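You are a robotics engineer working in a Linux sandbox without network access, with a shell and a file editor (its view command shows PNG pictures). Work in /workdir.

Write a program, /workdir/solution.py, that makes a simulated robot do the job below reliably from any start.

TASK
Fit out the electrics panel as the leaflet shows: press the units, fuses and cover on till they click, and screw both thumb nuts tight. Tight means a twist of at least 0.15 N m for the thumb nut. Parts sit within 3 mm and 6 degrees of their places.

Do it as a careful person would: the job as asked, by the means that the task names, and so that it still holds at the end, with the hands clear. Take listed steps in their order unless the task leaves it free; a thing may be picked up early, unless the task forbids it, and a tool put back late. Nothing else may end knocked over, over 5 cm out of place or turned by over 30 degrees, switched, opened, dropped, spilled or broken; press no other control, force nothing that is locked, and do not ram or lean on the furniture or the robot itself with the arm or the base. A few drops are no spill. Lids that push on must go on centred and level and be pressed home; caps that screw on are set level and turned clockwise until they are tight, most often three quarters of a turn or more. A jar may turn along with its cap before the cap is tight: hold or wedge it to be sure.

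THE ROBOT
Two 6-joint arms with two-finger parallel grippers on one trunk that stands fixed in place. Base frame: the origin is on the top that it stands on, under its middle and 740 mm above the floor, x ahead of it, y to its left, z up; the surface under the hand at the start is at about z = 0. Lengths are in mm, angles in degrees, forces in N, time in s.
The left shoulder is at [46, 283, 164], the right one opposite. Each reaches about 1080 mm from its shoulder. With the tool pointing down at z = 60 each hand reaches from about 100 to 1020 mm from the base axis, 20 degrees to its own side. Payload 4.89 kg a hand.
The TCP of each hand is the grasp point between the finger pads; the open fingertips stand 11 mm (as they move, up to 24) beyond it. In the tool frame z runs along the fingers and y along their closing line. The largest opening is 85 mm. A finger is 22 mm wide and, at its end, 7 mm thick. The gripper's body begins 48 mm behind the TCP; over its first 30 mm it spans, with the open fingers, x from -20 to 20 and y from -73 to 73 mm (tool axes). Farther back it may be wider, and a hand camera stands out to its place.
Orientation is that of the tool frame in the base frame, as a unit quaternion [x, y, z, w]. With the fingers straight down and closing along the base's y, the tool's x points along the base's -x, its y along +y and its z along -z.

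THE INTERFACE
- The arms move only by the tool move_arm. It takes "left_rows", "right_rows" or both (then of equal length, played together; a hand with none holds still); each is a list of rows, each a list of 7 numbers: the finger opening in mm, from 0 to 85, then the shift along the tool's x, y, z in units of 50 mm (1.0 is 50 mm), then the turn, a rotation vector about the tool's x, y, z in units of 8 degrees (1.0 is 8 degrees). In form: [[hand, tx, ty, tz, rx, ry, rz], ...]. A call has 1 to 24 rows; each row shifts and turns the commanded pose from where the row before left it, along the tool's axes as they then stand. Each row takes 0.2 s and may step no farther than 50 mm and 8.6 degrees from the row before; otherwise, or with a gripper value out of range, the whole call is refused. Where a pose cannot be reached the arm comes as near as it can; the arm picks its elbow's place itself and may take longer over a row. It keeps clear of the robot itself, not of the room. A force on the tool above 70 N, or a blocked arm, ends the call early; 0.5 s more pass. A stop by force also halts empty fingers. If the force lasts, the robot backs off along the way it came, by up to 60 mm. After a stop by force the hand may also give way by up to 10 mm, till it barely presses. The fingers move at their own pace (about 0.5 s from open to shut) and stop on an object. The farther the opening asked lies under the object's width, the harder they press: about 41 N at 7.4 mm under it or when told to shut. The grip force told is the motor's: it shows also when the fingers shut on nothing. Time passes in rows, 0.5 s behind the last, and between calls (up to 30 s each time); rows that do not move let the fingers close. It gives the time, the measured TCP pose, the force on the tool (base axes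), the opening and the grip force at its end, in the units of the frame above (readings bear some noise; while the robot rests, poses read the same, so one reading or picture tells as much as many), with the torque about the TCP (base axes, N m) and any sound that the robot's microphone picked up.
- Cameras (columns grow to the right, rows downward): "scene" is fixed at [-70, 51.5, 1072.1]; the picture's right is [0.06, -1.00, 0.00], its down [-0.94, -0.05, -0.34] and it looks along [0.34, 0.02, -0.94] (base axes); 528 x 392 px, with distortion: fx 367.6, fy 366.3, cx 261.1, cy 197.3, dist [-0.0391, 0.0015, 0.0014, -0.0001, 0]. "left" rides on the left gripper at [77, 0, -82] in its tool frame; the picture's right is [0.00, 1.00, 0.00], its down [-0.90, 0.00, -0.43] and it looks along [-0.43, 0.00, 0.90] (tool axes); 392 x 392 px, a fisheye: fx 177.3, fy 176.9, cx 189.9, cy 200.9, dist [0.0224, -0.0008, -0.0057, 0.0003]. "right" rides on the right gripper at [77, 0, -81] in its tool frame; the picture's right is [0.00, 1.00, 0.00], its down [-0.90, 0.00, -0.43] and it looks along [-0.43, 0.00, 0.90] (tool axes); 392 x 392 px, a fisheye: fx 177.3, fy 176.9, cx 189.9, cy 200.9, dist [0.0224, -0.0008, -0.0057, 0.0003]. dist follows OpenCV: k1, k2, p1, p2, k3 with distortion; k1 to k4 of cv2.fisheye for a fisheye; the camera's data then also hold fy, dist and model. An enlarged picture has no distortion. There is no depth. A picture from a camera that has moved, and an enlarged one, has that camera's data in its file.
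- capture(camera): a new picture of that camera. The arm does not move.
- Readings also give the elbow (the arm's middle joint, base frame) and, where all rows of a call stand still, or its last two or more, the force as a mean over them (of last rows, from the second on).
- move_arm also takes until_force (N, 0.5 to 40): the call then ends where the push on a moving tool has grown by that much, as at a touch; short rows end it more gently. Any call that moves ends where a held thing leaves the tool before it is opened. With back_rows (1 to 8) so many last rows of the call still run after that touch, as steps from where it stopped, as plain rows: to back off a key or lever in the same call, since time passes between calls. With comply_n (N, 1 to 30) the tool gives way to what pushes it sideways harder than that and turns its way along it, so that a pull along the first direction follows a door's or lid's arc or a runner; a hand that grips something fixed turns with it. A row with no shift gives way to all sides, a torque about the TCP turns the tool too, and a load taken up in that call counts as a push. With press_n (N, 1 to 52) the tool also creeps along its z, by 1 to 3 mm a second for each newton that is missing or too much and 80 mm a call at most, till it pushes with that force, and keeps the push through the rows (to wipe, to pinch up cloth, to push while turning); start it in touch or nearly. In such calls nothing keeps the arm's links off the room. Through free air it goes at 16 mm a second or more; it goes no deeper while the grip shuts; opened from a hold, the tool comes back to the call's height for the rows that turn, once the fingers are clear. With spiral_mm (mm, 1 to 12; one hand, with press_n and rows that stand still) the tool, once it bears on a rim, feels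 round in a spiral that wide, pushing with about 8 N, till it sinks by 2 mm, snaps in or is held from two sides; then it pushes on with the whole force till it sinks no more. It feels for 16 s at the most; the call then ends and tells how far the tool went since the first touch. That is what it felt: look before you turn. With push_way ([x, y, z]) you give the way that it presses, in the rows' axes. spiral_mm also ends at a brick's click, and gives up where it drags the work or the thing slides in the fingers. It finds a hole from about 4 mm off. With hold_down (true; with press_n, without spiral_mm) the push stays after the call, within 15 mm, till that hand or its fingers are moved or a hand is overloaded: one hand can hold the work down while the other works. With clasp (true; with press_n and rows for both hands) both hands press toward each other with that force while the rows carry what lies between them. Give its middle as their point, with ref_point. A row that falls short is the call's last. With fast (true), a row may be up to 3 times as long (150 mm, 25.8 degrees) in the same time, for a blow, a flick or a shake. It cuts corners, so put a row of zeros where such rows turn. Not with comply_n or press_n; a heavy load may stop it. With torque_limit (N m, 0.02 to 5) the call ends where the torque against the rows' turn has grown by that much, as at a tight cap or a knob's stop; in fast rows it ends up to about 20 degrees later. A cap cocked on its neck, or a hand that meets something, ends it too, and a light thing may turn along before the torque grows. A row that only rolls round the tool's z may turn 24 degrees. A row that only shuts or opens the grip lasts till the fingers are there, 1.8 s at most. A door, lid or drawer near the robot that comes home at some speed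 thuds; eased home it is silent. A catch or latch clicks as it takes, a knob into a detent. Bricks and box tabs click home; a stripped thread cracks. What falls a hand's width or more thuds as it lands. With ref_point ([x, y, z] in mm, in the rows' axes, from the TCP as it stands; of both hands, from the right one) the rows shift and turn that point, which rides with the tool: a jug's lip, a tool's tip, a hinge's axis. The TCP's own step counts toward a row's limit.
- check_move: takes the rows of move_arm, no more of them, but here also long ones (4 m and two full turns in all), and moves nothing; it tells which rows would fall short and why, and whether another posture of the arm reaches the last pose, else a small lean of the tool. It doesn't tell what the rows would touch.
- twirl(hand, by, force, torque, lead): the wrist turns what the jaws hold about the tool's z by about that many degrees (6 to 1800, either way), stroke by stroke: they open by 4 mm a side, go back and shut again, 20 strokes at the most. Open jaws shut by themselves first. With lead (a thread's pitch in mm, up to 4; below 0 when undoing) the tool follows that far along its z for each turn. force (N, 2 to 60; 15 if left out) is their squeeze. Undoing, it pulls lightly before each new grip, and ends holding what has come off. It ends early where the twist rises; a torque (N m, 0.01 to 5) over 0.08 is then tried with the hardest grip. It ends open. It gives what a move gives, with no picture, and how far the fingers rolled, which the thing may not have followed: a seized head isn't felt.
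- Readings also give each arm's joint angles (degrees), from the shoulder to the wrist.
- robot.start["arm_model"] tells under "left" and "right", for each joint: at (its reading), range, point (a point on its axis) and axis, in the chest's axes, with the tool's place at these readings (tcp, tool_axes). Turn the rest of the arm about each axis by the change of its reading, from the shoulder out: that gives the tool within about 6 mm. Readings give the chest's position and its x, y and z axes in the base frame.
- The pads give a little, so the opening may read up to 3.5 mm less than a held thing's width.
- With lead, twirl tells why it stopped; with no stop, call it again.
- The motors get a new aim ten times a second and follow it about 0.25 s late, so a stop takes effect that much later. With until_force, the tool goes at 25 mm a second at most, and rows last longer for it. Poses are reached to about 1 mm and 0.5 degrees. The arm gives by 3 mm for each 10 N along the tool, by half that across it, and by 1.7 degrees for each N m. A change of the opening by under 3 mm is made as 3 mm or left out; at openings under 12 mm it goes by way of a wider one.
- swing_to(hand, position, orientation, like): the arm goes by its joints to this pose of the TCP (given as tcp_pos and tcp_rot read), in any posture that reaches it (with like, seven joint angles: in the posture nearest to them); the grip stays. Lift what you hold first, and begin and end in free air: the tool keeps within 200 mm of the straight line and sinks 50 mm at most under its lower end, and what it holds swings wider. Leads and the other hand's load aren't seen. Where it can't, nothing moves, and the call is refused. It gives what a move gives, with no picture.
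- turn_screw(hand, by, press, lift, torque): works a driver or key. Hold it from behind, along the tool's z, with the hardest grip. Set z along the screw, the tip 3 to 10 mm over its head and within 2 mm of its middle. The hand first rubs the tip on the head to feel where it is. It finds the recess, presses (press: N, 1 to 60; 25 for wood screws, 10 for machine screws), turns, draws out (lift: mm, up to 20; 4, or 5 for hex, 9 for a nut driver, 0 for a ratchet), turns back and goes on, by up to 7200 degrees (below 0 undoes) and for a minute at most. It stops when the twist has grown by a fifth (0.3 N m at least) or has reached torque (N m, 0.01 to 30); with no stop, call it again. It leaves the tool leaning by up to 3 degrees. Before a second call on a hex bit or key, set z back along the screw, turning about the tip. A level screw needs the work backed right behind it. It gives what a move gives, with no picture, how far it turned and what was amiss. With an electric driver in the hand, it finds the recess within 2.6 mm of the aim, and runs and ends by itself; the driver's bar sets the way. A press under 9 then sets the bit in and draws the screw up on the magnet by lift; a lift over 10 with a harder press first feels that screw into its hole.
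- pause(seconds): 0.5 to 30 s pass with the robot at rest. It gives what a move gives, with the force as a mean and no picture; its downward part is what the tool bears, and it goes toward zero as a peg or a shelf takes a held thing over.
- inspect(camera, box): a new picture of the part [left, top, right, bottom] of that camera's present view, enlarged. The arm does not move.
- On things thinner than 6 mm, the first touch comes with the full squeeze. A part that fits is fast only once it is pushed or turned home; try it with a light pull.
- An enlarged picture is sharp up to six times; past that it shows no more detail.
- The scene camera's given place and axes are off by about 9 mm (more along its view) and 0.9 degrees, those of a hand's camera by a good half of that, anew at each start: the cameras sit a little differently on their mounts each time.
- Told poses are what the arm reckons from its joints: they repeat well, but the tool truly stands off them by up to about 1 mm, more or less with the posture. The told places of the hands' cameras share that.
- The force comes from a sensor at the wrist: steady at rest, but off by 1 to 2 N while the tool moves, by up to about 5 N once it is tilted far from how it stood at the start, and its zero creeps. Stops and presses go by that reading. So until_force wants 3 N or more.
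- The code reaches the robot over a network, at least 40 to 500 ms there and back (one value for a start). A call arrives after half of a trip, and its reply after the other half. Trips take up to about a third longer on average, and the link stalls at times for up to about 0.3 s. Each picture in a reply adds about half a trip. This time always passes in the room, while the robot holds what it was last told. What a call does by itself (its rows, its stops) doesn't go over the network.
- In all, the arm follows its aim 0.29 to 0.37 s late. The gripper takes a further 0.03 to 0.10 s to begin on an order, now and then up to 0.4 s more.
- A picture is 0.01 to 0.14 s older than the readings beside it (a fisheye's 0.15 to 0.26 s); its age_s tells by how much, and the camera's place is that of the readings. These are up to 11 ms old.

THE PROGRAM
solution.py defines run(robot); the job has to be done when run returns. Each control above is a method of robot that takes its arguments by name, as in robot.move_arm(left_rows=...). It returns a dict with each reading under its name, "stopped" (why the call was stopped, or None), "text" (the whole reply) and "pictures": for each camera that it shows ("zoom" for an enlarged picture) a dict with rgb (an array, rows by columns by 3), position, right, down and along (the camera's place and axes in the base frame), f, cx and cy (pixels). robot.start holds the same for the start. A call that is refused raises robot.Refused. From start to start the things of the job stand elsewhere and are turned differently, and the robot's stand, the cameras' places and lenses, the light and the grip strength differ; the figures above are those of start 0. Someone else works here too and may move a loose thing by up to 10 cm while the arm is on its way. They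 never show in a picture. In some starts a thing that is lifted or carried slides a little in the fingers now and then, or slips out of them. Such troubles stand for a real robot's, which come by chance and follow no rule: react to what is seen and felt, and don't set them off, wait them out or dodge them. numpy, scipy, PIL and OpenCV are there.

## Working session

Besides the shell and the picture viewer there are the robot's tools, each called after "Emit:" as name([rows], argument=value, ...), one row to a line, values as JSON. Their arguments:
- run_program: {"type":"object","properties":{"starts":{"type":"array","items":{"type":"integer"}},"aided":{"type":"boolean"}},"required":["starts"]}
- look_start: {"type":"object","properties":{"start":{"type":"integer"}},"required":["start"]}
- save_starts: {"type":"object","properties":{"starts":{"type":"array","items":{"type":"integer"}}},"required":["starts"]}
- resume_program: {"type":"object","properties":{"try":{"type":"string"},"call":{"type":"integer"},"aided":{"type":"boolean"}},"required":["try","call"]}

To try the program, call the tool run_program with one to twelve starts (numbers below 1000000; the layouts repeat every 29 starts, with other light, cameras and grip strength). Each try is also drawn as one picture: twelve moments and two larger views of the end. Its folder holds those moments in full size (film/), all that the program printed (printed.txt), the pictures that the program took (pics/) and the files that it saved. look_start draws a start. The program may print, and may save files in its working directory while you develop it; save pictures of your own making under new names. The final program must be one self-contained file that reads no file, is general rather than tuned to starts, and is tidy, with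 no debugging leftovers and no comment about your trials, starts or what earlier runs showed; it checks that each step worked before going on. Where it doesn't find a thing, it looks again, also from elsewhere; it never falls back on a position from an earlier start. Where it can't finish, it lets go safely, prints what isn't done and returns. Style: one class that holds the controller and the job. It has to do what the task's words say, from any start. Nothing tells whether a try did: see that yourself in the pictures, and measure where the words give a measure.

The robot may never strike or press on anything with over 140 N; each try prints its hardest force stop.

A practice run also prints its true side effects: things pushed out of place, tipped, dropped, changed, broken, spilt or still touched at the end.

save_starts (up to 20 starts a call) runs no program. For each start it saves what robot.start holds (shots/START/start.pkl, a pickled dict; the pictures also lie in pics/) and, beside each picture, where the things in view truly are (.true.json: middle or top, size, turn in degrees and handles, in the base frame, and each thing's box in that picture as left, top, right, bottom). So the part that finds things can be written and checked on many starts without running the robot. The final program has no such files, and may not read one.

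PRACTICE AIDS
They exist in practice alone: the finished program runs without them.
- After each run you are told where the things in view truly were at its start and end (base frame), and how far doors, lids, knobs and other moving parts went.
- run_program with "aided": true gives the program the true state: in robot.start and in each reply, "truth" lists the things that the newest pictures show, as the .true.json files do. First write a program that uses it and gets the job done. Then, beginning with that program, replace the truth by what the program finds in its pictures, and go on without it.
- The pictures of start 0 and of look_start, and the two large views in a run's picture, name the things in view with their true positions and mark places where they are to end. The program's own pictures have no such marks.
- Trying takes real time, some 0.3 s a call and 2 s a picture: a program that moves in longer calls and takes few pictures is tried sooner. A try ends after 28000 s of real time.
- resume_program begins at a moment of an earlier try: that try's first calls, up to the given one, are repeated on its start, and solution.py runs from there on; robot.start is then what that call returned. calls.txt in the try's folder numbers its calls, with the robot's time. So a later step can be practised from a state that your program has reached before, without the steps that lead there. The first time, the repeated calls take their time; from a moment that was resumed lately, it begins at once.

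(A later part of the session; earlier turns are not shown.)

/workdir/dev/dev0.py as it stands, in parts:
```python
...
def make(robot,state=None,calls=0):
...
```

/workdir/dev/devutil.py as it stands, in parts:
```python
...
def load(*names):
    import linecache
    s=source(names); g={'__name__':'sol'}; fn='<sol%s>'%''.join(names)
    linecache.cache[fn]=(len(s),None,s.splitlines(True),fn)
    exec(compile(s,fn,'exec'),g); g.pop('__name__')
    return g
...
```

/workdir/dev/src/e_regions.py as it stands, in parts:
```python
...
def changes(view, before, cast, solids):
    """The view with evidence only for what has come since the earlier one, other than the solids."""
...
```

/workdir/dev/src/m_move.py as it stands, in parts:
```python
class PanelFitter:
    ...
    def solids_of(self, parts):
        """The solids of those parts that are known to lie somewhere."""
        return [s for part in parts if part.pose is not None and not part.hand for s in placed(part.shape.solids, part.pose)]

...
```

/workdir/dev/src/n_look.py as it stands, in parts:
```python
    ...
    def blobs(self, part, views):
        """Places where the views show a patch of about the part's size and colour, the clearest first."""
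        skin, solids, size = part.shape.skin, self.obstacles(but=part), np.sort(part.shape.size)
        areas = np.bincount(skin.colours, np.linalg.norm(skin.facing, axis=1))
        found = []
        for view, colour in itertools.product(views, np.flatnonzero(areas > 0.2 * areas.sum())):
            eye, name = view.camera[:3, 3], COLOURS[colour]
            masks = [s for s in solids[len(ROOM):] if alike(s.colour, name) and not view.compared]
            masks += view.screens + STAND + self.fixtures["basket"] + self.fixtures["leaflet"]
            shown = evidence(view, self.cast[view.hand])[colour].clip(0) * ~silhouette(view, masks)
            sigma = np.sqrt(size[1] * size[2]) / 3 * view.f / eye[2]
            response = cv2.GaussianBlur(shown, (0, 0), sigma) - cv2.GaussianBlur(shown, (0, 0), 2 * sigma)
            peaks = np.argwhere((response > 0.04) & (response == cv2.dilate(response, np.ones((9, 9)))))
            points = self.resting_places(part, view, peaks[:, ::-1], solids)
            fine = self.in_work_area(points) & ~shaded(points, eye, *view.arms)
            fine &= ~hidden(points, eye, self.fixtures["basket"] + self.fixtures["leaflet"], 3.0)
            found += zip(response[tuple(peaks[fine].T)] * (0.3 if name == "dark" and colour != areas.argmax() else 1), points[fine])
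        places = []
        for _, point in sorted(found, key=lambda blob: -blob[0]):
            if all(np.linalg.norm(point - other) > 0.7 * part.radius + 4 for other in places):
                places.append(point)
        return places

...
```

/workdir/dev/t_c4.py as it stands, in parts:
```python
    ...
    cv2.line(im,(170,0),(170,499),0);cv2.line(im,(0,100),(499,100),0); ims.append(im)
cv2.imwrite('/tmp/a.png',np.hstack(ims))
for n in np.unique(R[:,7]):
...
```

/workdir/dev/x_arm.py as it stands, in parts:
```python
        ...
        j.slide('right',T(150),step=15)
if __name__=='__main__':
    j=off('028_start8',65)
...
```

Emit:
run_program(starts=[6,9,11,15,17,18,20,22], aided=true)

```text
start 6: the program did not end by itself; ended at 402 s after 211 calls; force stops 0; side effects: none; picture: runs/046_start6/film.png
truly, at the start (base frame, mm): bike battery middle [486.0, 226.0, 58.0], turned 159.0 degrees; battery clamp bar middle [348.0, 217.0, 26.0], turned -90.0 degrees; thumb nut middle [167.0, 213.0, 7.0], turned 24.0 degrees; thumb nut middle [152.0, 6.0, 7.0], turned -135.0 degrees; red blade fuse middle [159.0, -67.0, 3.0], turned -15.0 degrees; blue blade fuse middle [217.0, 42.0, 15.0], turned -36.0 degrees; yellow blade fuse middle [240.0, 90.0, 15.0], turned 130.0 degrees; green blade fuse middle [141.0, 335.0, 3.0], turned 89.0 degrees; fuse cover middle [233.0, -310.0, 25.0], turned -90.0 degrees; ignition unit middle [481.0, -265.0, 24.0], turned 97.0 degrees; finned regulator middle [409.0, -368.0, 34.0], turned 170.0 degrees; starter relay middle [376.0, -237.0, 26.0], turned 49.0 degrees; flasher can middle [611.0, -334.0, 15.0], turned 18.0 degrees; electrics leaflet middle [618.0, -45.0, 133.0], turned -90.0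 degrees; electrics panel middle [363.0, -45.0, 76.0], turned -90.0 degrees; electrics board middle [343.0, -45.0, 11.0], turned -90.0 degrees
truly, at the end (base frame, mm): bike battery middle [486.0, 226.0, 58.0], turned 159.0 degrees; battery clamp bar middle [348.0, 217.0, 26.0], turned -90.0 degrees; thumb nut middle [167.0, 213.0, 7.0], turned 24.0 degrees; thumb nut middle [152.0, 6.0, 7.0], turned -135.0 degrees; red blade fuse middle [159.0, -67.0, 3.0], turned -15.0 degrees; blue blade fuse middle [217.0, 42.0, 15.0], turned -36.0 degrees; yellow blade fuse middle [240.0, 90.0, 15.0], turned 130.0 degrees; green blade fuse middle [141.0, 335.0, 3.0], turned 89.0 degrees; fuse cover middle [233.0, -310.0, 25.0], turned -90.0 degrees; ignition unit middle [421.0, -130.0, 61.0], turned -90.0 degrees; finned regulator middle [367.0, -130.0, 57.0], turned 90.0 degrees; starter relay middle [378.0, -239.0, 26.0], turned 53.0 degrees; flasher can middle [611.0, -334.0, 15.0], turned 18.0 degrees; blue work shirt middle [338.0, 498.0, 48.0], its own corners (two of the hem, then the upper outer ends) [[326.0, 592.0, 8.0], [358.0, 489.0, 6.0], [205.0, 573.0, 16.0], [396.0, 570.0, 5.0]], the middle of its top edge [310.0, 386.0, 8.0], 12% lying open; orange washing basket middle [316.0, 489.0, 43.0], turned -88.0 degrees
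regulator: the right hand was stopped: DROP injected

start 9: the program ran to its end; ended at 2684 s after 1655 calls; force stops 0; side effects: none; picture: runs/046_start9/film.png
truly, at the start (base frame, mm): bike battery middle [429.0, 243.0, 58.0], turned -176.0 degrees; battery clamp bar middle [298.0, 217.0, 26.0], turned -90.0 degrees; thumb nut middle [185.0, 31.0, 19.0], turned 13.0 degrees; thumb nut middle [180.0, 320.0, 19.0], turned 81.0 degrees; red blade fuse middle [126.0, 200.0, 3.0], turned 7.0 degrees; blue blade fuse middle [209.0, 232.0, 15.0], turned 14.0 degrees; green blade fuse middle [149.0, 35.0, 15.0], turned -10.0 degrees; fuse cover middle [230.0, -227.0, 25.0], turned -8.0 degrees; ignition unit middle [437.0, -245.0, 24.0], turned 2.0 degrees; finned regulator middle [461.0, -342.0, 21.0], turned -135.0 degrees; starter relay middle [338.0, -292.0, 26.0], turned -29.0 degrees; flasher can middle [331.0, -385.0, 27.0], turned -67.0 degrees; electrics leaflet middle [576.0, -14.0, 133.0], turned -92.0 degrees; electrics panel middle [313.0, -45.0, 76.0], turned -90.0 degrees; blue work shirt middle [375.0, 494.0, 48.0], its own corners (two of the hem, then the upper outer ends) [[364.0, 588.0, 8.0], [395.0, 484.0, 6.0], [242.0, 570.0, 16.0], [433.0, 566.0, 5.0]], the middle of its top edge [345.0, 382.0, 8.0], 12% lying open; orange washing basket middle [353.0, 486.0, 43.0], turned -88.0 degrees
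truly, at the end (base frame, mm): bike battery middle [363.0, 10.0, 78.0], turned -90.0 degrees; battery clamp bar middle [342.0, 98.0, 82.0], turned -68.0 degrees; thumb nut middle [185.0, 31.0, 19.0], turned 13.0 degrees; thumb nut middle [180.0, 320.0, 19.0], turned 81.0 degrees; blue blade fuse middle [265.0, 39.0, 49.0], turned -90.0 degrees; green blade fuse middle [265.0, -9.0, 49.0], turned 90.0 degrees; fuse cover middle [265.0, 27.0, 51.0], turned 90.0 degrees; ignition unit middle [371.0, -130.0, 61.0], turned -90.0 degrees; finned regulator middle [317.0, -130.0, 57.0], turned -90.0 degrees; starter relay middle [261.0, -85.0, 54.0], turned -90.0 degrees; flasher can middle [261.0, -150.0, 57.0], turned 90.0 degrees; blue work shirt middle [375.0, 494.0, 48.0], its own corners (two of the hem, then the upper outer ends) [[364.0, 588.0, 8.0], [395.0, 484.0, 6.0], [242.0, 570.0, 16.0], [433.0, 566.0, 5.0]], the middle of its top edge [345.0, 382.0, 8.0], 12% lying open; orange washing basket middle [353.0, 486.0, 43.0], turned -88.0 degrees
regulator: the right hand was stopped: DROP injected
green fuse: the left hand was stopped: DROP injected
green fuse: it was not made out from close by
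green fuse: the fingers did not shut on it
clamp bar: the right hand was stopped: DROP injected
clamp bar: it was not made out from close by
clamp bar: it was not made out from close by
clamp bar: it was not made out from close by
clamp bar: it is nowhere to be seen
clamp bar: it is nowhere to be seen
clamp bar: it is nowhere to be seen
clamp bar: it is nowhere to be seen
clamp bar: it is nowhere to be seen
clamp bar: it is nowhere to be seen
clamp bar: it is nowhere to be seen
clamp bar: it is nowhere to be seen
clamp bar: it is nowhere to be seen
clamp bar: it is nowhere to be seen
Not done: clamp bar, thumb nut, thumb nut

start 11: the program ran to its end; ended at 1055 s after 580 calls; force stops 0; side effects: none; picture: runs/046_start11/film.png
truly, at the start (base frame, mm): bike battery middle [496.0, 267.0, 58.0], turned -125.0 degrees; battery clamp bar middle [348.0, 217.0, 26.0], turned -90.0 degrees; thumb nut middle [169.0, 287.0, 7.0], turned 127.0 degrees; thumb nut middle [208.0, 337.0, 7.0], turned -117.0 degrees; red blade fuse middle [219.0, -20.0, 15.0], turned 128.0 degrees; blue blade fuse middle [250.0, 317.0, 15.0], turned 88.0 degrees; yellow blade fuse middle [247.0, 42.0, 15.0], turned -165.0 degrees; green blade fuse middle [226.0, 97.0, 15.0], turned 157.0 degrees; fuse cover middle [233.0, -310.0, 25.0], turned -90.0 degrees; ignition unit middle [466.0, -219.0, 24.0], turned 68.0 degrees; finned regulator middle [385.0, -346.0, 25.0], turned -49.0 degrees; starter relay middle [334.0, -222.0, 26.0], turned 132.0 degrees; flasher can middle [483.0, -477.0, 15.0], turned 127.0 degrees; electrics leaflet middle [618.0, -45.0, 133.0], turned -90.0 degrees; electrics panel middle [363.0, -45.0, 76.0], turned -90.0 degrees; electrics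 board middle [343.0, -45.0, 11.0], turned -90.0 degrees
truly, at the end (base frame, mm): bike battery middle [496.0, 267.0, 58.0], turned -125.0 degrees; battery clamp bar middle [348.0, 217.0, 26.0], turned -90.0 degrees; thumb nut middle [169.0, 287.0, 7.0], turned 127.0 degrees; thumb nut middle [208.0, 337.0, 7.0], turned -117.0 degrees; red blade fuse middle [170.0, -25.0, 3.0], turned 6.0 degrees; blue blade fuse middle [250.0, 317.0, 15.0], turned 88.0 degrees; yellow blade fuse middle [247.0, 42.0, 15.0], turned -165.0 degrees; green blade fuse middle [226.0, 97.0, 15.0], turned 157.0 degrees; fuse cover middle [233.0, -310.0, 25.0], turned -90.0 degrees; ignition unit middle [421.0, -130.0, 61.0], turned 89.0 degrees; finned regulator middle [367.0, -130.0, 57.0], turned 90.0 degrees; starter relay middle [210.0, -4.0, 26.0], turned 61.0 degrees; flasher can middle [311.0, -150.0, 57.0], turned -90.0 degrees; blue work shirt middle [341.0, 498.0, 48.0], its own corners (two of the hem, then the upper outer ends) [[333.0, 592.0, 8.0], [361.0, 487.0, 6.0], [211.0, 577.0, 16.0], [401.0, 568.0, 5.0]], the middle of its top edge [309.0, 386.0, 8.0], 12% lying open; orange washing basket middle [319.0, 490.0, 43.0], turned -90.0 degrees
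ignition unit: the right hand was stopped: DROP injected
flasher: the right hand was stopped: DROP injected
relay: the right hand was stopped: DROP injected
relay: it was not made out from close by
relay: it was not made out from close by
relay: it was not made out from close by
relay: it was not made out from close by
relay: it was not made out from close by
relay: no way was found to grasp it
relay: no way was found to grasp it
relay: no way was found to grasp it
Not done: relay, red fuse, blue fuse, yellow fuse, green fuse, cover, battery, clamp bar, thumb nut, thumb nut

start 15: the program ran to its end; ended at 2295 s after 1239 calls; force stops 0; side effects: none; picture: runs/046_start15/film.png
truly, at the start (base frame, mm): bike battery middle [452.0, 281.0, 58.0], turned 129.0 degrees; battery clamp bar middle [348.0, 217.0, 26.0], turned -90.0 degrees; thumb nut middle [157.0, 262.0, 7.0], turned -100.0 degrees; thumb nut middle [211.0, -89.0, 19.0], turned 108.0 degrees; red blade fuse middle [155.0, 210.0, 3.0], turned 72.0 degrees; blue blade fuse middle [211.0, 67.0, 15.0], turned -59.0 degrees; yellow blade fuse middle [183.0, 142.0, 9.0], turned -172.0 degrees; green blade fuse middle [134.0, -68.0, 3.0], turned -116.0 degrees; fuse cover middle [233.0, -310.0, 25.0], turned -90.0 degrees; ignition unit middle [394.0, -245.0, 24.0], turned -73.0 degrees; finned regulator middle [425.0, -408.0, 25.0], turned 84.0 degrees; starter relay middle [479.0, -313.0, 26.0], turned -122.0 degrees; flasher can middle [406.0, -344.0, 27.0], turned 6.0 degrees; electrics leaflet middle [632.0, -41.0, 133.0], turned -91.0 degrees; electrics panel middle [363.0, -45.0, 76.0], turned -90.0 degrees; electrics board middle [343.0, -45.0, 11.0], turned -90.0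 degrees
truly, at the end (base frame, mm): bike battery middle [413.0, 9.0, 78.0], turned -90.0 degrees; battery clamp bar middle [413.0, 10.0, 121.0], turned -90.0 degrees; thumb nut middle [369.0, 48.0, 39.0], turned 94.0 degrees; thumb nut middle [413.0, 81.0, 134.0], turned 177.0 degrees; red blade fuse middle [315.0, 63.0, 49.0], turned -90.0 degrees; blue blade fuse middle [315.0, 39.0, 49.0], turned -90.0 degrees; yellow blade fuse middle [315.0, 15.0, 49.0], turned -90.0 degrees; green blade fuse middle [315.0, -9.0, 49.0], turned 90.0 degrees; fuse cover middle [315.0, 27.0, 51.0], turned 90.0 degrees; ignition unit middle [421.0, -130.0, 61.0], turned -90.0 degrees; finned regulator middle [367.0, -130.0, 57.0], turned -90.0 degrees; starter relay middle [311.0, -85.0, 54.0], turned -1.0 degrees; flasher can middle [311.0, -150.0, 57.0], turned 90.0 degrees; blue work shirt middle [342.0, 498.0, 48.0], its own corners (two of the hem, then the upper outer ends) [[337.0, 592.0, 8.0], [361.0, 487.0, 6.0], [214.0, 581.0, 16.0], [404.0, 565.0, 5.0]], the middle of its top edge [306.0, 387.0, 8.0], 12% lying open; orange washing basket middle [319.0, 490.0, 43.0], turned -92.0 degrees
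flasher: the right hand was stopped: DROP injected
flasher: it was not made out from close by
red fuse: the right hand was stopped: DROP injected
yellow fuse: it is no longer where it was
yellow fuse: it was not made out from close by
yellow fuse: the right hand was stopped: DROP injected
thumb nut: the right hand was stopped: DROP injected
thumb nut: it was not made out from close by
thumb nut: it was not made out from close by
thumb nut: it was not made out from close by
thumb nut: it was not made out from close by
thumb nut: it was not made out from close by
thumb nut: it was not made out from close by
thumb nut: it was not made out from close by
thumb nut: it was not made out from close by
thumb nut: it was not made out from close by
thumb nut: it is no longer where it was
thumb nut: the fingers did not shut on it
thumb nut: it is no longer where it was
thumb nut: it is no longer where it was
Not done: thumb nut, thumb nut

start 17: the program ran to its end; ended at 1150 s after 548 calls; force stops 0; side effects: none; picture: runs/046_start17/film.png
truly, at the start (base frame, mm): bike battery middle [414.0, 229.0, 58.0], turned 83.0 degrees; battery clamp bar middle [348.0, 217.0, 26.0], turned -90.0 degrees; thumb nut middle [263.0, 146.0, 19.0], turned -146.0 degrees; thumb nut middle [230.0, -19.0, 19.0], turned -92.0 degrees; red blade fuse middle [257.0, 228.0, 15.0], turned 26.0 degrees; blue blade fuse middle [167.0, 242.0, 3.0], turned 89.0 degrees; yellow blade fuse middle [210.0, -136.0, 15.0], turned -127.0 degrees; green blade fuse middle [192.0, 167.0, 15.0], turned -180.0 degrees; fuse cover middle [222.0, -247.0, 25.0], turned 8.0 degrees; ignition unit middle [399.0, -234.0, 24.0], turned 67.0 degrees; finned regulator middle [394.0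, -380.0, 25.0], turned -113.0 degrees; starter relay middle [471.0, -296.0, 26.0], turned -128.0 degrees; flasher can middle [386.0, -502.0, 15.0], turned -139.0 degrees; electrics leaflet middle [625.0, -4.0, 133.0], turned -91.0 degrees; electrics panel middle [363.0, -45.0, 76.0], turned -90.0 degrees; electrics board middle [343.0, -45.0, 11.0], turned -90.0 degrees
truly, at the end (base frame, mm): bike battery middle [414.0, 229.0, 58.0], turned 83.0 degrees; battery clamp bar middle [348.0, 217.0, 26.0], turned -90.0 degrees; thumb nut middle [263.0, 146.0, 19.0], turned -146.0 degrees; thumb nut middle [230.0, -19.0, 19.0], turned -92.0 degrees; red blade fuse middle [257.0, 228.0, 15.0], turned 26.0 degrees; blue blade fuse middle [167.0, 242.0, 3.0], turned 89.0 degrees; yellow blade fuse middle [210.0, -136.0, 15.0], turned -127.0 degrees; green blade fuse middle [192.0, 167.0, 15.0], turned -180.0 degrees; fuse cover middle [222.0, -247.0, 25.0], turned 8.0 degrees; ignition unit middle [421.0, -130.0, 61.0], turned 90.0 degrees; finned regulator middle [367.0, -130.0, 57.0], turned 90.0 degrees; starter relay middle [360.0, -88.0, 46.0], turned 164.0 degrees; flasher can middle [311.0, -150.0, 57.0], turned -90.0 degrees; blue work shirt middle [344.0, 477.0, 48.0], its own corners (two of the hem, then the upper outer ends) [[329.0, 570.0, 8.0], [364.0, 468.0, 6.0], [208.0, 547.0, 16.0], [398.0, 551.0, 5.0]], the middle of its top edge [318.0, 362.0, 9.0], 12% lying open; orange washing basket middle [322.0, 467.0, 43.0], turned -86.0 degrees
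regulator: the right hand was stopped: DROP injected
flasher: the right hand was stopped: DROP injected
relay: the right hand was stopped: DROP injected
relay: it was not made out from close by
relay: it was not made out from close by
relay: it was not made out from close by
relay: it was not made out from close by
relay: it is no longer where it was
relay: it was not made out from close by
relay: it is no longer where it was
relay: no way was found to grasp it
relay: no way was found to grasp it
relay: no way was found to grasp it
Not done: relay, red fuse, blue fuse, yellow fuse, green fuse, cover, battery, clamp bar, thumb nut, thumb nut

start 18: the program ran to its end; ended at 3330 s after 1516 calls; force stops 0; side effects: none; picture: runs/046_start18/film.png
truly, at the start (base frame, mm): bike battery middle [527.0, 260.0, 54.0], turned 142.0 degrees; battery clamp bar middle [348.0, 217.0, 26.0], turned -90.0 degrees; thumb nut middle [241.0, 338.0, 7.0], turned 132.0 degrees; thumb nut middle [131.0, 111.0, 7.0], turned 150.0 degrees; red blade fuse middle [232.0, 37.0, 15.0], turned 98.0 degrees; blue blade fuse middle [173.0, 4.0, 10.0], turned -107.0 degrees; yellow blade fuse middle [159.0, 367.0, 3.0], turned 137.0 degrees; green blade fuse middle [299.0, 130.0, 15.0], turned 59.0 degrees; fuse cover middle [233.0, -310.0, 25.0], turned -90.0 degrees; ignition unit middle [394.0, -264.0, 24.0], turned -89.0 degrees; finned regulator middle [399.0, -426.0, 22.0], turned 100.0 degrees; starter relay middle [488.0, -263.0, 26.0], turned -44.0 degrees; flasher can middle [315.0, -309.0, 27.0], turned 110.0 degrees; electrics leaflet middle [622.0, -44.0, 133.0], turned -89.0 degrees; electrics panel middle [363.0, -45.0, 76.0], turned -90.0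 degrees; electrics board middle [343.0, -45.0, 11.0], turned -90.0 degrees
truly, at the end (base frame, mm): bike battery middle [413.0, 9.0, 77.0], turned -90.0 degrees; battery clamp bar middle [412.0, 10.0, 121.0], turned -90.0 degrees; thumb nut middle [413.0, 81.0, 132.0], turned 87.0 degrees; thumb nut middle [413.0, -61.0, 132.0], turned 116.0 degrees; red blade fuse middle [314.0, 63.0, 49.0], turned -90.0 degrees; blue blade fuse middle [314.0, 39.0, 49.0], turned 90.0 degrees; yellow blade fuse middle [315.0, 15.0, 49.0], turned -90.0 degrees; green blade fuse middle [315.0, -9.0, 49.0], turned 90.0 degrees; fuse cover middle [315.0, 27.0, 51.0], turned 90.0 degrees; ignition unit middle [421.0, -130.0, 61.0], turned -90.0 degrees; finned regulator middle [367.0, -130.0, 57.0], turned 90.0 degrees; starter relay middle [311.0, -85.0, 54.0], turned 0.0 degrees; flasher can middle [311.0, -150.0, 57.0], turned -90.0 degrees; blue work shirt middle [453.0, 469.0, 48.0], its own corners (two of the hem, then the upper outer ends) [[444.0, 563.0, 8.0], [472.0, 458.0, 6.0], [322.0, 547.0, 16.0], [512.0, 539.0, 5.0]], the middle of its top edge [421.0, 357.0, 8.0], 12% lying open; orange washing basket middle [431.0, 461.0, 43.0], turned -90.0 degrees
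ignition unit: the right hand was stopped: DROP injected
regulator: the right hand was stopped: DROP injected
flasher: the left hand was stopped: DROP injected
flasher: it has slipped out of the fingers
red fuse: the left hand was stopped: stopped in row 3 (left hand): the held thing left the tool; the commanded pose is now the measured one
red fuse: it was not made out from close by
yellow fuse: it was not made out from close by
green fuse: the right hand was stopped: DROP injected
green fuse: the left hand was stopped: stopped in row 10 (left hand): the held thing left the tool; the commanded pose is now the measured one
green fuse: the left hand was stopped: stopped in row 2 (right hand): the held thing left the tool; the commanded pose is now the measured one
cover: the left hand was stopped: DROP injected
cover: it was not made out from close by
thumb nut: the left hand was stopped: DROP injected
thumb nut: it was not made out from close by
The panel is fitted out.

start 20: the program ran to its end; ended at 1969 s after 926 calls; force stops 0; side effects: none; picture: runs/046_start20/film.png
truly, at the start (base frame, mm): bike battery middle [423.0, 237.0, 58.0], turned 56.0 degrees; battery clamp bar middle [348.0, 217.0, 26.0], turned -90.0 degrees; thumb nut middle [253.0, 138.0, 19.0], turned -43.0 degrees; thumb nut middle [219.0, -27.0, 19.0], turned -100.0 degrees; red blade fuse middle [128.0, 263.0, 3.0], turned 133.0 degrees; blue blade fuse middle [178.0, -45.0, 3.0], turned -71.0 degrees; yellow blade fuse middle [157.0, 298.0, 3.0], turned 95.0 degrees; green blade fuse middle [212.0, 97.0, 15.0], turned 162.0 degrees; fuse cover middle [124.0, -209.0, 13.0], turned 35.0 degrees; ignition unit middle [468.0, -316.0, 24.0], turned 75.0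 degrees; finned regulator middle [394.0, -327.0, 25.0], turned -73.0 degrees; starter relay middle [388.0, -256.0, 26.0], turned 31.0 degrees; flasher can middle [342.0, -475.0, 15.0], turned -54.0 degrees; electrics leaflet middle [628.0, -74.0, 133.0], turned -89.0 degrees; electrics panel middle [363.0, -45.0, 76.0], turned -90.0 degrees; electrics board middle [343.0, -45.0, 11.0], turned -90.0 degrees
truly, at the end (base frame, mm): bike battery middle [515.0, -31.0, 32.0], turned -91.0 degrees; battery clamp bar middle [348.0, 217.0, 26.0], turned -90.0 degrees; thumb nut middle [253.0, 138.0, 19.0], turned -43.0 degrees; thumb nut middle [219.0, -27.0, 19.0], turned -100.0 degrees; red blade fuse middle [315.0, 63.0, 49.0], turned -90.0 degrees; blue blade fuse middle [315.0, 39.0, 49.0], turned -90.0 degrees; yellow blade fuse middle [315.0, 15.0, 49.0], turned 90.0 degrees; green blade fuse middle [315.0, -9.0, 49.0], turned -90.0 degrees; fuse cover middle [315.0, 27.0, 51.0], turned 90.0 degrees; ignition unit middle [421.0, -130.0, 61.0], turned -90.0 degrees; finned regulator middle [367.0, -130.0, 57.0], turned -90.0 degrees; starter relay middle [311.0, -85.0, 54.0], turned 0.0 degrees; flasher can middle [311.0, -150.0, 57.0], turned -90.0 degrees; blue work shirt middle [323.0, 489.0, 45.0], its own corners (two of the hem, then the upper outer ends) [[306.0, 584.0, 8.0], [344.0, 482.0, 6.0], [182.0, 553.0, 16.0], [380.0, 568.0, 5.0]], the middle of its top edge [300.0, 374.0, 7.0], 12% lying open; orange washing basket middle [307.0, 481.0, 43.0], turned -84.0 degrees
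ignition unit: the right hand was stopped: DROP injected
regulator: the right hand was stopped: DROP injected
red fuse: it is no longer where it was
red fuse: it was not made out from close by
red fuse: the right hand was stopped: DROP injected
battery: the left hand was stopped: DROP injected
battery: no way was found to grasp it
battery: no way was found to grasp it
battery: no way was found to grasp it
battery: no way was found to grasp it
battery: no way was found to grasp it
battery: no way was found to grasp it
battery: no way was found to grasp it
Not done: battery, clamp bar, thumb nut, thumb nut

start 22: the program ran to its end; ended at 2487 s after 1343 calls; force stops 0; side effects: none; picture: runs/046_start22/film.png
truly, at the start (base frame, mm): bike battery middle [428.0, 175.0, 58.0], turned -122.0 degrees; battery clamp bar middle [348.0, 217.0, 26.0], turned -90.0 degrees; thumb nut middle [207.0, 71.0, 19.0], turned 121.0 degrees; thumb nut middle [253.0, 224.0, 19.0], turned -44.0 degrees; red blade fuse middle [197.0, -67.0, 15.0], turned -127.0 degrees; green blade fuse middle [205.0, -22.0, 15.0], turned -8.0 degrees; fuse cover middle [200.0, -238.0, 25.0], turned -177.0 degrees; ignition unit middle [450.0, -320.0, 24.0], turned -175.0 degrees; finned regulator middle [422.0, -434.0, 20.0], turned 140.0 degrees; starter relay middle [369.0, -225.0, 26.0], turned 41.0 degrees; flasher can middle [480.0, -455.0, 15.0], turned -76.0 degrees; electrics leaflet middle [616.0, -26.0, 133.0], turned -89.0 degrees; electrics panel middle [363.0, -45.0, 76.0], turned -90.0 degrees; electrics board middle [343.0, -45.0, 11.0], turned -90.0 degrees
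truly, at the end (base frame, mm): bike battery middle [412.0, 9.0, 78.0], turned -90.0 degrees; battery clamp bar middle [413.0, 10.0, 121.0], turned -90.0 degrees; thumb nut middle [299.0, 64.0, 71.0], turned 116.0 degrees; thumb nut middle [253.0, 224.0, 19.0], turned -44.0 degrees; red blade fuse middle [315.0, 63.0, 49.0], turned 90.0 degrees; green blade fuse middle [315.0, -9.0, 49.0], turned -90.0 degrees; fuse cover middle [315.0, 27.0, 51.0], turned -90.0 degrees; ignition unit middle [421.0, -130.0, 61.0], turned 90.0 degrees; finned regulator middle [367.0, -130.0, 57.0], turned -90.0 degrees; starter relay middle [311.0, -85.0, 54.0], turned -90.0 degrees; flasher can middle [311.0, -150.0, 57.0], turned -90.0 degrees; electrics panel middle [363.0, -45.0, 76.0], turned -90.0 degrees; electrics board middle [343.0, -45.0, 11.0], turned -90.0 degrees; electrics leaflet middle [616.0, -26.0, 133.0], turned -89.0 degrees; blue work shirt middle [340.0, 460.0, 44.0], its own corners (two of the hem, then the upper outer ends) [[346.0, 551.0, 6.0], [358.0, 448.0, 6.0], [222.0, 547.0, 17.0], [418.0, 526.0, 5.0]], the middle of its top edge [302.0, 345.0, 8.0], 12% lying open; orange washing basket middle [348.0, 441.0, 43.0], turned -90.0 degrees
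ignition unit: the right hand was stopped: DROP injected
regulator: the right hand was stopped: DROP injected
red fuse: it was not made out from close by
yellow fuse: the left hand was stopped: stopped in row 11 (left hand): the held thing left the tool; the commanded pose is now the measured one
yellow fuse: the left hand was stopped: stopped in row 1 (left hand): the held thing left the tool; the commanded pose is now the measured one
green fuse: the right hand was stopped: DROP injected
green fuse: it is no longer where it was
green fuse: it was not made out from close by
green fuse: it was not made out from close by
green fuse: it was not made out from close by
clamp bar: the left hand was stopped: DROP injected
thumb nut: the left hand was stopped: DROP injected
thumb nut: it was not made out from close by
thumb nut: it was not made out from close by
thumb nut: it was not made out from close by
thumb nut: it was not made out from close by
thumb nut: it was not made out from close by
thumb nut: it was not made out from close by
thumb nut: it was not made out from close by
thumb nut: it was not made out from close by
thumb nut: it was not made out from close by
thumb nut: it was not made out from close by
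thumb nut: it was not made out from close by
thumb nut: it is no longer where it was
thumb nut: it is no longer where it was
too many troubles
```

```bash
cd /workdir/runs; tail -5 046_start6/log.txt | cut -c1-200; tail -5 046_start6/printed.txt | cut -c1-300; tail -3 046_start6/calls.txt; ls 046_start6 | grep -v -E "^(v|state)"; free -m | head -2; echo; for s in 11 17; do echo == $s; awk '/DROP relay/{f=1} f' 046_start$s/log.txt | grep -v -E "saved|compared" | cut -c1-140 | head -34; done
```

```text
[206 385s] miss [0.  0.2 0.5]
[207 388s] felt off [-0.8  0.   5.8 -0.1  0.1 -0.1] F [-0.2 -0.3  0.6] M [0.0, 0.15, 0.03] op 25.9 ['head pan, tilt: [5.9, 64.3]', 'the force on the tool changed by as much as was asked']
[208 394s] pressed off [-1.3 -0.1 -0.9 -0.7 -0.3  0.2] F [-1.  -0.2  8.4] M [0.01, 0.21, 0.02] op 25.9 ['the left tool went since the first touch: [-0.6, 0.0, -1.2]', 'head pan, tilt: [5.9, 64.3]', 'h
[210 397s] saved 
[210 397s] ----- flasher
regulator: the right hand was stopped: DROP injected
209 395.4 s move_arm
210 397.1 s move_arm
211 401.9 s move_arm
calls.txt
cmp012.pk
film
film.png
first.pk
log.txt
pics
printed.txt
solution.py
               total        used        free      shared  buff/cache   available
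Mem:            3984         399        2784          13        1050        3585

== 11
[335 569s] STOP DROP relay [ 349. -104.  174.]
[335 569s] TROUBLE RuntimeError('the right hand was stopped: DROP injected') | advance hand_over go travel 
[348 585s] spot relay 0.74 [ 321.  -115.9   51.4] err 160
[357 602s] exam relay right q0.48 [ 324. -116.   48.] err [ 114.1 -112.1   21.7] tilt 101.8/90 v41
[357 602s] TROUBLE RuntimeError('it was not made out from close by') | advance examine 
[369 620s] spot relay 0.69 [387.9 -95.6  48. ] err 201
[378 637s] exam relay right q0.51 [382. -94.  49.] err [171.7 -89.9  22.5] tilt 26.5/90 v44
[378 637s] TROUBLE RuntimeError('it was not made out from close by') | advance examine 
[390 656s] spot relay 0.52 [ 320.6 -116.4   51.1] err 160
[396 665s] exam relay right q0.18 [ 317. -118.   49.] err [ 107.4 -114.3   23. ] tilt 100.1/90 v46
[396 665s] TROUBLE RuntimeError('it was not made out from close by') | advance examine 
[411 694s] spot relay 0.51 [387.1 -95.3  47.8] err 200
[418 706s] exam relay right q0.24 [394. -98.  49.] err [184.2 -93.5  22.9] tilt 169.9/90 v48
[418 706s] TROUBLE RuntimeError('it was not made out from close by') | advance examine 
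[430 719s] spot relay 0.48 [ 413.4 -114.7  107.4] err 245
[441 740s] exam relay right q0.32 [ 413. -114.  109.] err [ 203.4 -110.1   82.9] tilt 29.8/90 v51
[441 740s] TROUBLE RuntimeError('it was not made out from close by') | advance examine 
[453 757s] spot relay 0.31 [ 320.8 -118.3   48.9] err 161
[464 778s] exam relay left q0.54 [ 323. -115.   49.] err [ 113.  -111.4   22.6] tilt 101.2/90 v54
[464 778s] drag right [ 317.6 -109.8   88.4] [  0.   0. -10.] [ 8.8 -2.   0.   0.   0.   0. ]
[471 813s] dragged off [-8.9  2.  -5.2 -0.1 -0.3 -0.1] F [-0.3  0.7  0. ] M [-0.09, -0.08, 0.01] op 0.0 []
[488 837s] spot relay 0.3 [ 318.7 -115.6   52. ] err 158
[497 857s] exam relay left q0.53 [ 321. -117.   50.] err [ 111.4 -112.7   24.5] tilt 91.9/90 v57
[497 857s] drag right [ 317.2 -112.9   93.8] [  0.   0. -10.] [-19.7   3.5   0.    0.    0.    0. ]
[504 893s] dragged off [19.2 -3.1 -5.4 -0.4 -0.2 -0.1] F [0.1 0.8 0.4] M [-0.1, -0.01, 0.01] op 0.0 []
[521 916s] spot relay 0.3 [ 320.2 -116.9   50.1] err 160
[531 938s] exam relay left q0.53 [ 321. -118.   50.] err [ 111.2 -113.5   24.1] tilt 92.0/90 v60
[531 938s] drag right [ 320.3 -116.1   93.6] [  0.   0. -10.] [ 7.1  5.5  0.  -0.   0.  22. ]
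[537 963s] dragged off [ -6.3  -4.8  -5.3   0.2  -0.1 -21.9] F [-0.4  0.7  0.1] M [-0.08, -0.09, 0.0] op 0.0 []
[552 979s] spot relay 0.32 [ 319.3 -115.6   50.8] err 158
[562 999s] exam relay left q0.54 [ 323. -116.   48.] err [ 113.4 -111.9   21.6] tilt 101.1/90 v63
[562 999s] TROUBLE RuntimeError('no way was found to grasp it') | advance pick plan_drag 
[571 1021s] exam relay left q0.51 [ 323. -116.   48.] err [ 113.4 -112.    22. ] tilt 99.8/90 v65
[571 1021s] TROUBLE RuntimeError('no way was found to grasp it') | advance pick plan_drag 
== 17
[334 657s] STOP DROP relay [ 302. -143.  180.]
[334 657s] TROUBLE RuntimeError('the right hand was stopped: DROP injected') | advance hand_over go travel 
[350 682s] spot relay 0.77 [ 324.8 -118.5   49.9] err 47
[358 702s] exam relay right q0.51 [ 324. -118.   48.] err [-35.6 -30.2   2.1] tilt 104.3/90 v41
[358 702s] TROUBLE RuntimeError('it was not made out from close by') | advance examine 
[370 724s] spot relay 0.64 [358.5 -59.6  52.1] err 29
[378 744s] exam relay right q0.56 [358. -83.  47.] err [-1.5  5.1  0.9] tilt 109.8/90 v44
[378 744s] TROUBLE RuntimeError('it was not made out from close by') | advance examine 
[390 766s] spot relay 0.61 [ 319.8 -118.9   47.3] err 51
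[398 792s] exam relay right q0.24 [ 317. -118.   47.] err [-42.6 -30.3   1.3] tilt 60.6/90 v46
[398 792s] TROUBLE RuntimeError('it was not made out from close by') | advance examine 
[410 810s] spot relay 0.44 [358.4 -62.2  52.7] err 27
[416 822s] exam relay right q0.23 [357. -62.  46.] err [-3.3 26.   0.4] tilt 87.9/90 v48
[416 822s] TROUBLE RuntimeError('it was not made out from close by') | advance examine 
[430 849s] spot relay 0.39 [ 320.8 -118.7   50.1] err 50
[441 875s] exam relay left q0.53 [ 324. -117.   52.] err [-35.8 -28.9   6.3] tilt 103.5/90 v51
[445 890s] plan right False -4.57 28 [-20.3   0.  -12. ] [ 1.  -7.  -7.1] 261
[447 892s] pre relay right b0.13 [0.2 1.9 0. ] [ 0.  -0.   0.2] err [-35.5 -27.6   5. ] tilt 103.6/90 v52
[448 894s] TROUBLE RuntimeError('it is no longer where it was') | advance pick take 
[459 915s] exam relay left q0.54 [ 321. -116.   53.] err [-38.7 -28.4   7.1] tilt 90.6/90 v54
[459 915s] drag right [ 321.4 -117.8   96.3] [  0.   0. -10.] [-36.    0.8   0.   -0.   -0.   22. ]
[465 950s] dragged off [ 36.8  -0.6  -5.1   0.2  -0.3 -22.2] F [ 0.2 -1.2 -0.8] M [0.17, 0.02, 0.0] op 0.0 []
[483 979s] spot relay 0.4 [ 411.8 -116.1  104.8] err 83
[491 999s] exam relay right q0.31 [ 411. -115.  101.] err [ 50.6 -26.6  55.3] tilt 19.4/90 v57
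[491 999s] TROUBLE RuntimeError('it was not made out from close by') | advance examine 
[505 1024s] spot relay 0.42 [ 319.8 -118.2   49.7] err 50
[514 1047s] exam relay left q0.52 [ 324. -117.   52.] err [-35.6 -29.    6.4] tilt 103.5/90 v60
[518 1061s] plan right False -6.41 28 [  0.  -20.3 -12. ] [ 1.1 -6.9 -7.2] 263
[520 1062s] pre relay right b0.13 [0.4 1.6 0. ] [ 0.  -0.   0.2] err [-35.6 -27.8   5.2] tilt 103.6/90 v61
[521 1064s] TROUBLE RuntimeError('it is no longer where it was') | advance pick take 
[531 1085s] exam relay left q0.55 [ 325. -117.   47.] err [-34.5 -28.8   0.6] tilt 100.8/90 v63
[531 1085s] TROUBLE RuntimeError('no way was found to grasp it') | advance pick plan_drag 
[539 1109s] exam relay left q0.51 [ 327. -119.   48.] err [-32.9 -31.2   2.3] tilt 87.5/90 v65
[539 1109s] TROUBLE RuntimeError('no way was found to grasp it') | advance pick plan_drag 
```

```bash
cd /workdir/dev; cat > cmpv.py <<'EOF'
from dev0 import *
def getcmp(run,k):
    S,V,idx,pi,truth=pickle.load(open(f'/workdir/runs/{run}/cmp{k:03d}.pk','rb')); pickle.dump(S,open('/tmp/S%d.pk'%os.getpid(),'wb'))
    j=make(Record(start=None,Refused=Exception),'/tmp/S%d.pk'%os.getpid()); part=j.parts[pi]
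    for v in V: v.compared=False
    return j,part,V,[j.first_views[i] for i in idx],truth
def cmps(run): return [int(f[-6:-3]) for f in sorted(glob.glob(f'/workdir/runs/{run}/cmp*.pk'))]
if __name__=='__main__':
    rows=[]
    for run,k,which in eval(sys.argv[1]):
        j,part,V,B,truth=getcmp(run,k); row=[]
        for i in which:
            c=changes(V[i],B[i],j.cast[V[i].hand],j.solids_of(p for p in j.parts if p is not part))
            row+=[B[i].rgb,V[i].rgb,np.dstack([np.uint8(c.tones['evidence'][0]*127+127)]*3)][len(row)//2 and 0:]
        rows.append(np.hstack(row))
    cv2.imwrite('/tmp/a.png',cv2.resize(np.vstack(rows),None,fx=.7,fy=.7,interpolation=cv2.INTER_AREA)[:,:,::-1])
EOF
grep -E "compared" ../runs/046_start17/log.txt | tail -22 | head -8;  grep -A3 "DROP thumb" ../runs/046_start15/log.txt | grep comp; grep -A3 "DROP thumb" ../runs/046_start22/log.txt | grep comp; grep -A3 "DROP relay" ../runs/046_start17/log.txt | grep comp
```

```text
[159 321s] compared 8 cmp12
[167 342s] compared 4 cmp13
[249 488s] compared 8 cmp25
[257 507s] compared 4 cmp26
[350 682s] compared 8 cmp39
[358 702s] compared 4 cmp40
[370 724s] compared 8 cmp42
[378 744s] compared 4 cmp43
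[973 1819s] compared 8 cmp120
[1004 1851s] compared 8 cmp126
[350 682s] compared 8 cmp39
```

```bash
cd /workdir/dev; python cmpv.py "[('046_start17',39,(2,4)),('046_start15',120,(3,5)),('046_start22',126,(3,7))]"
```

```text
(no output)
```

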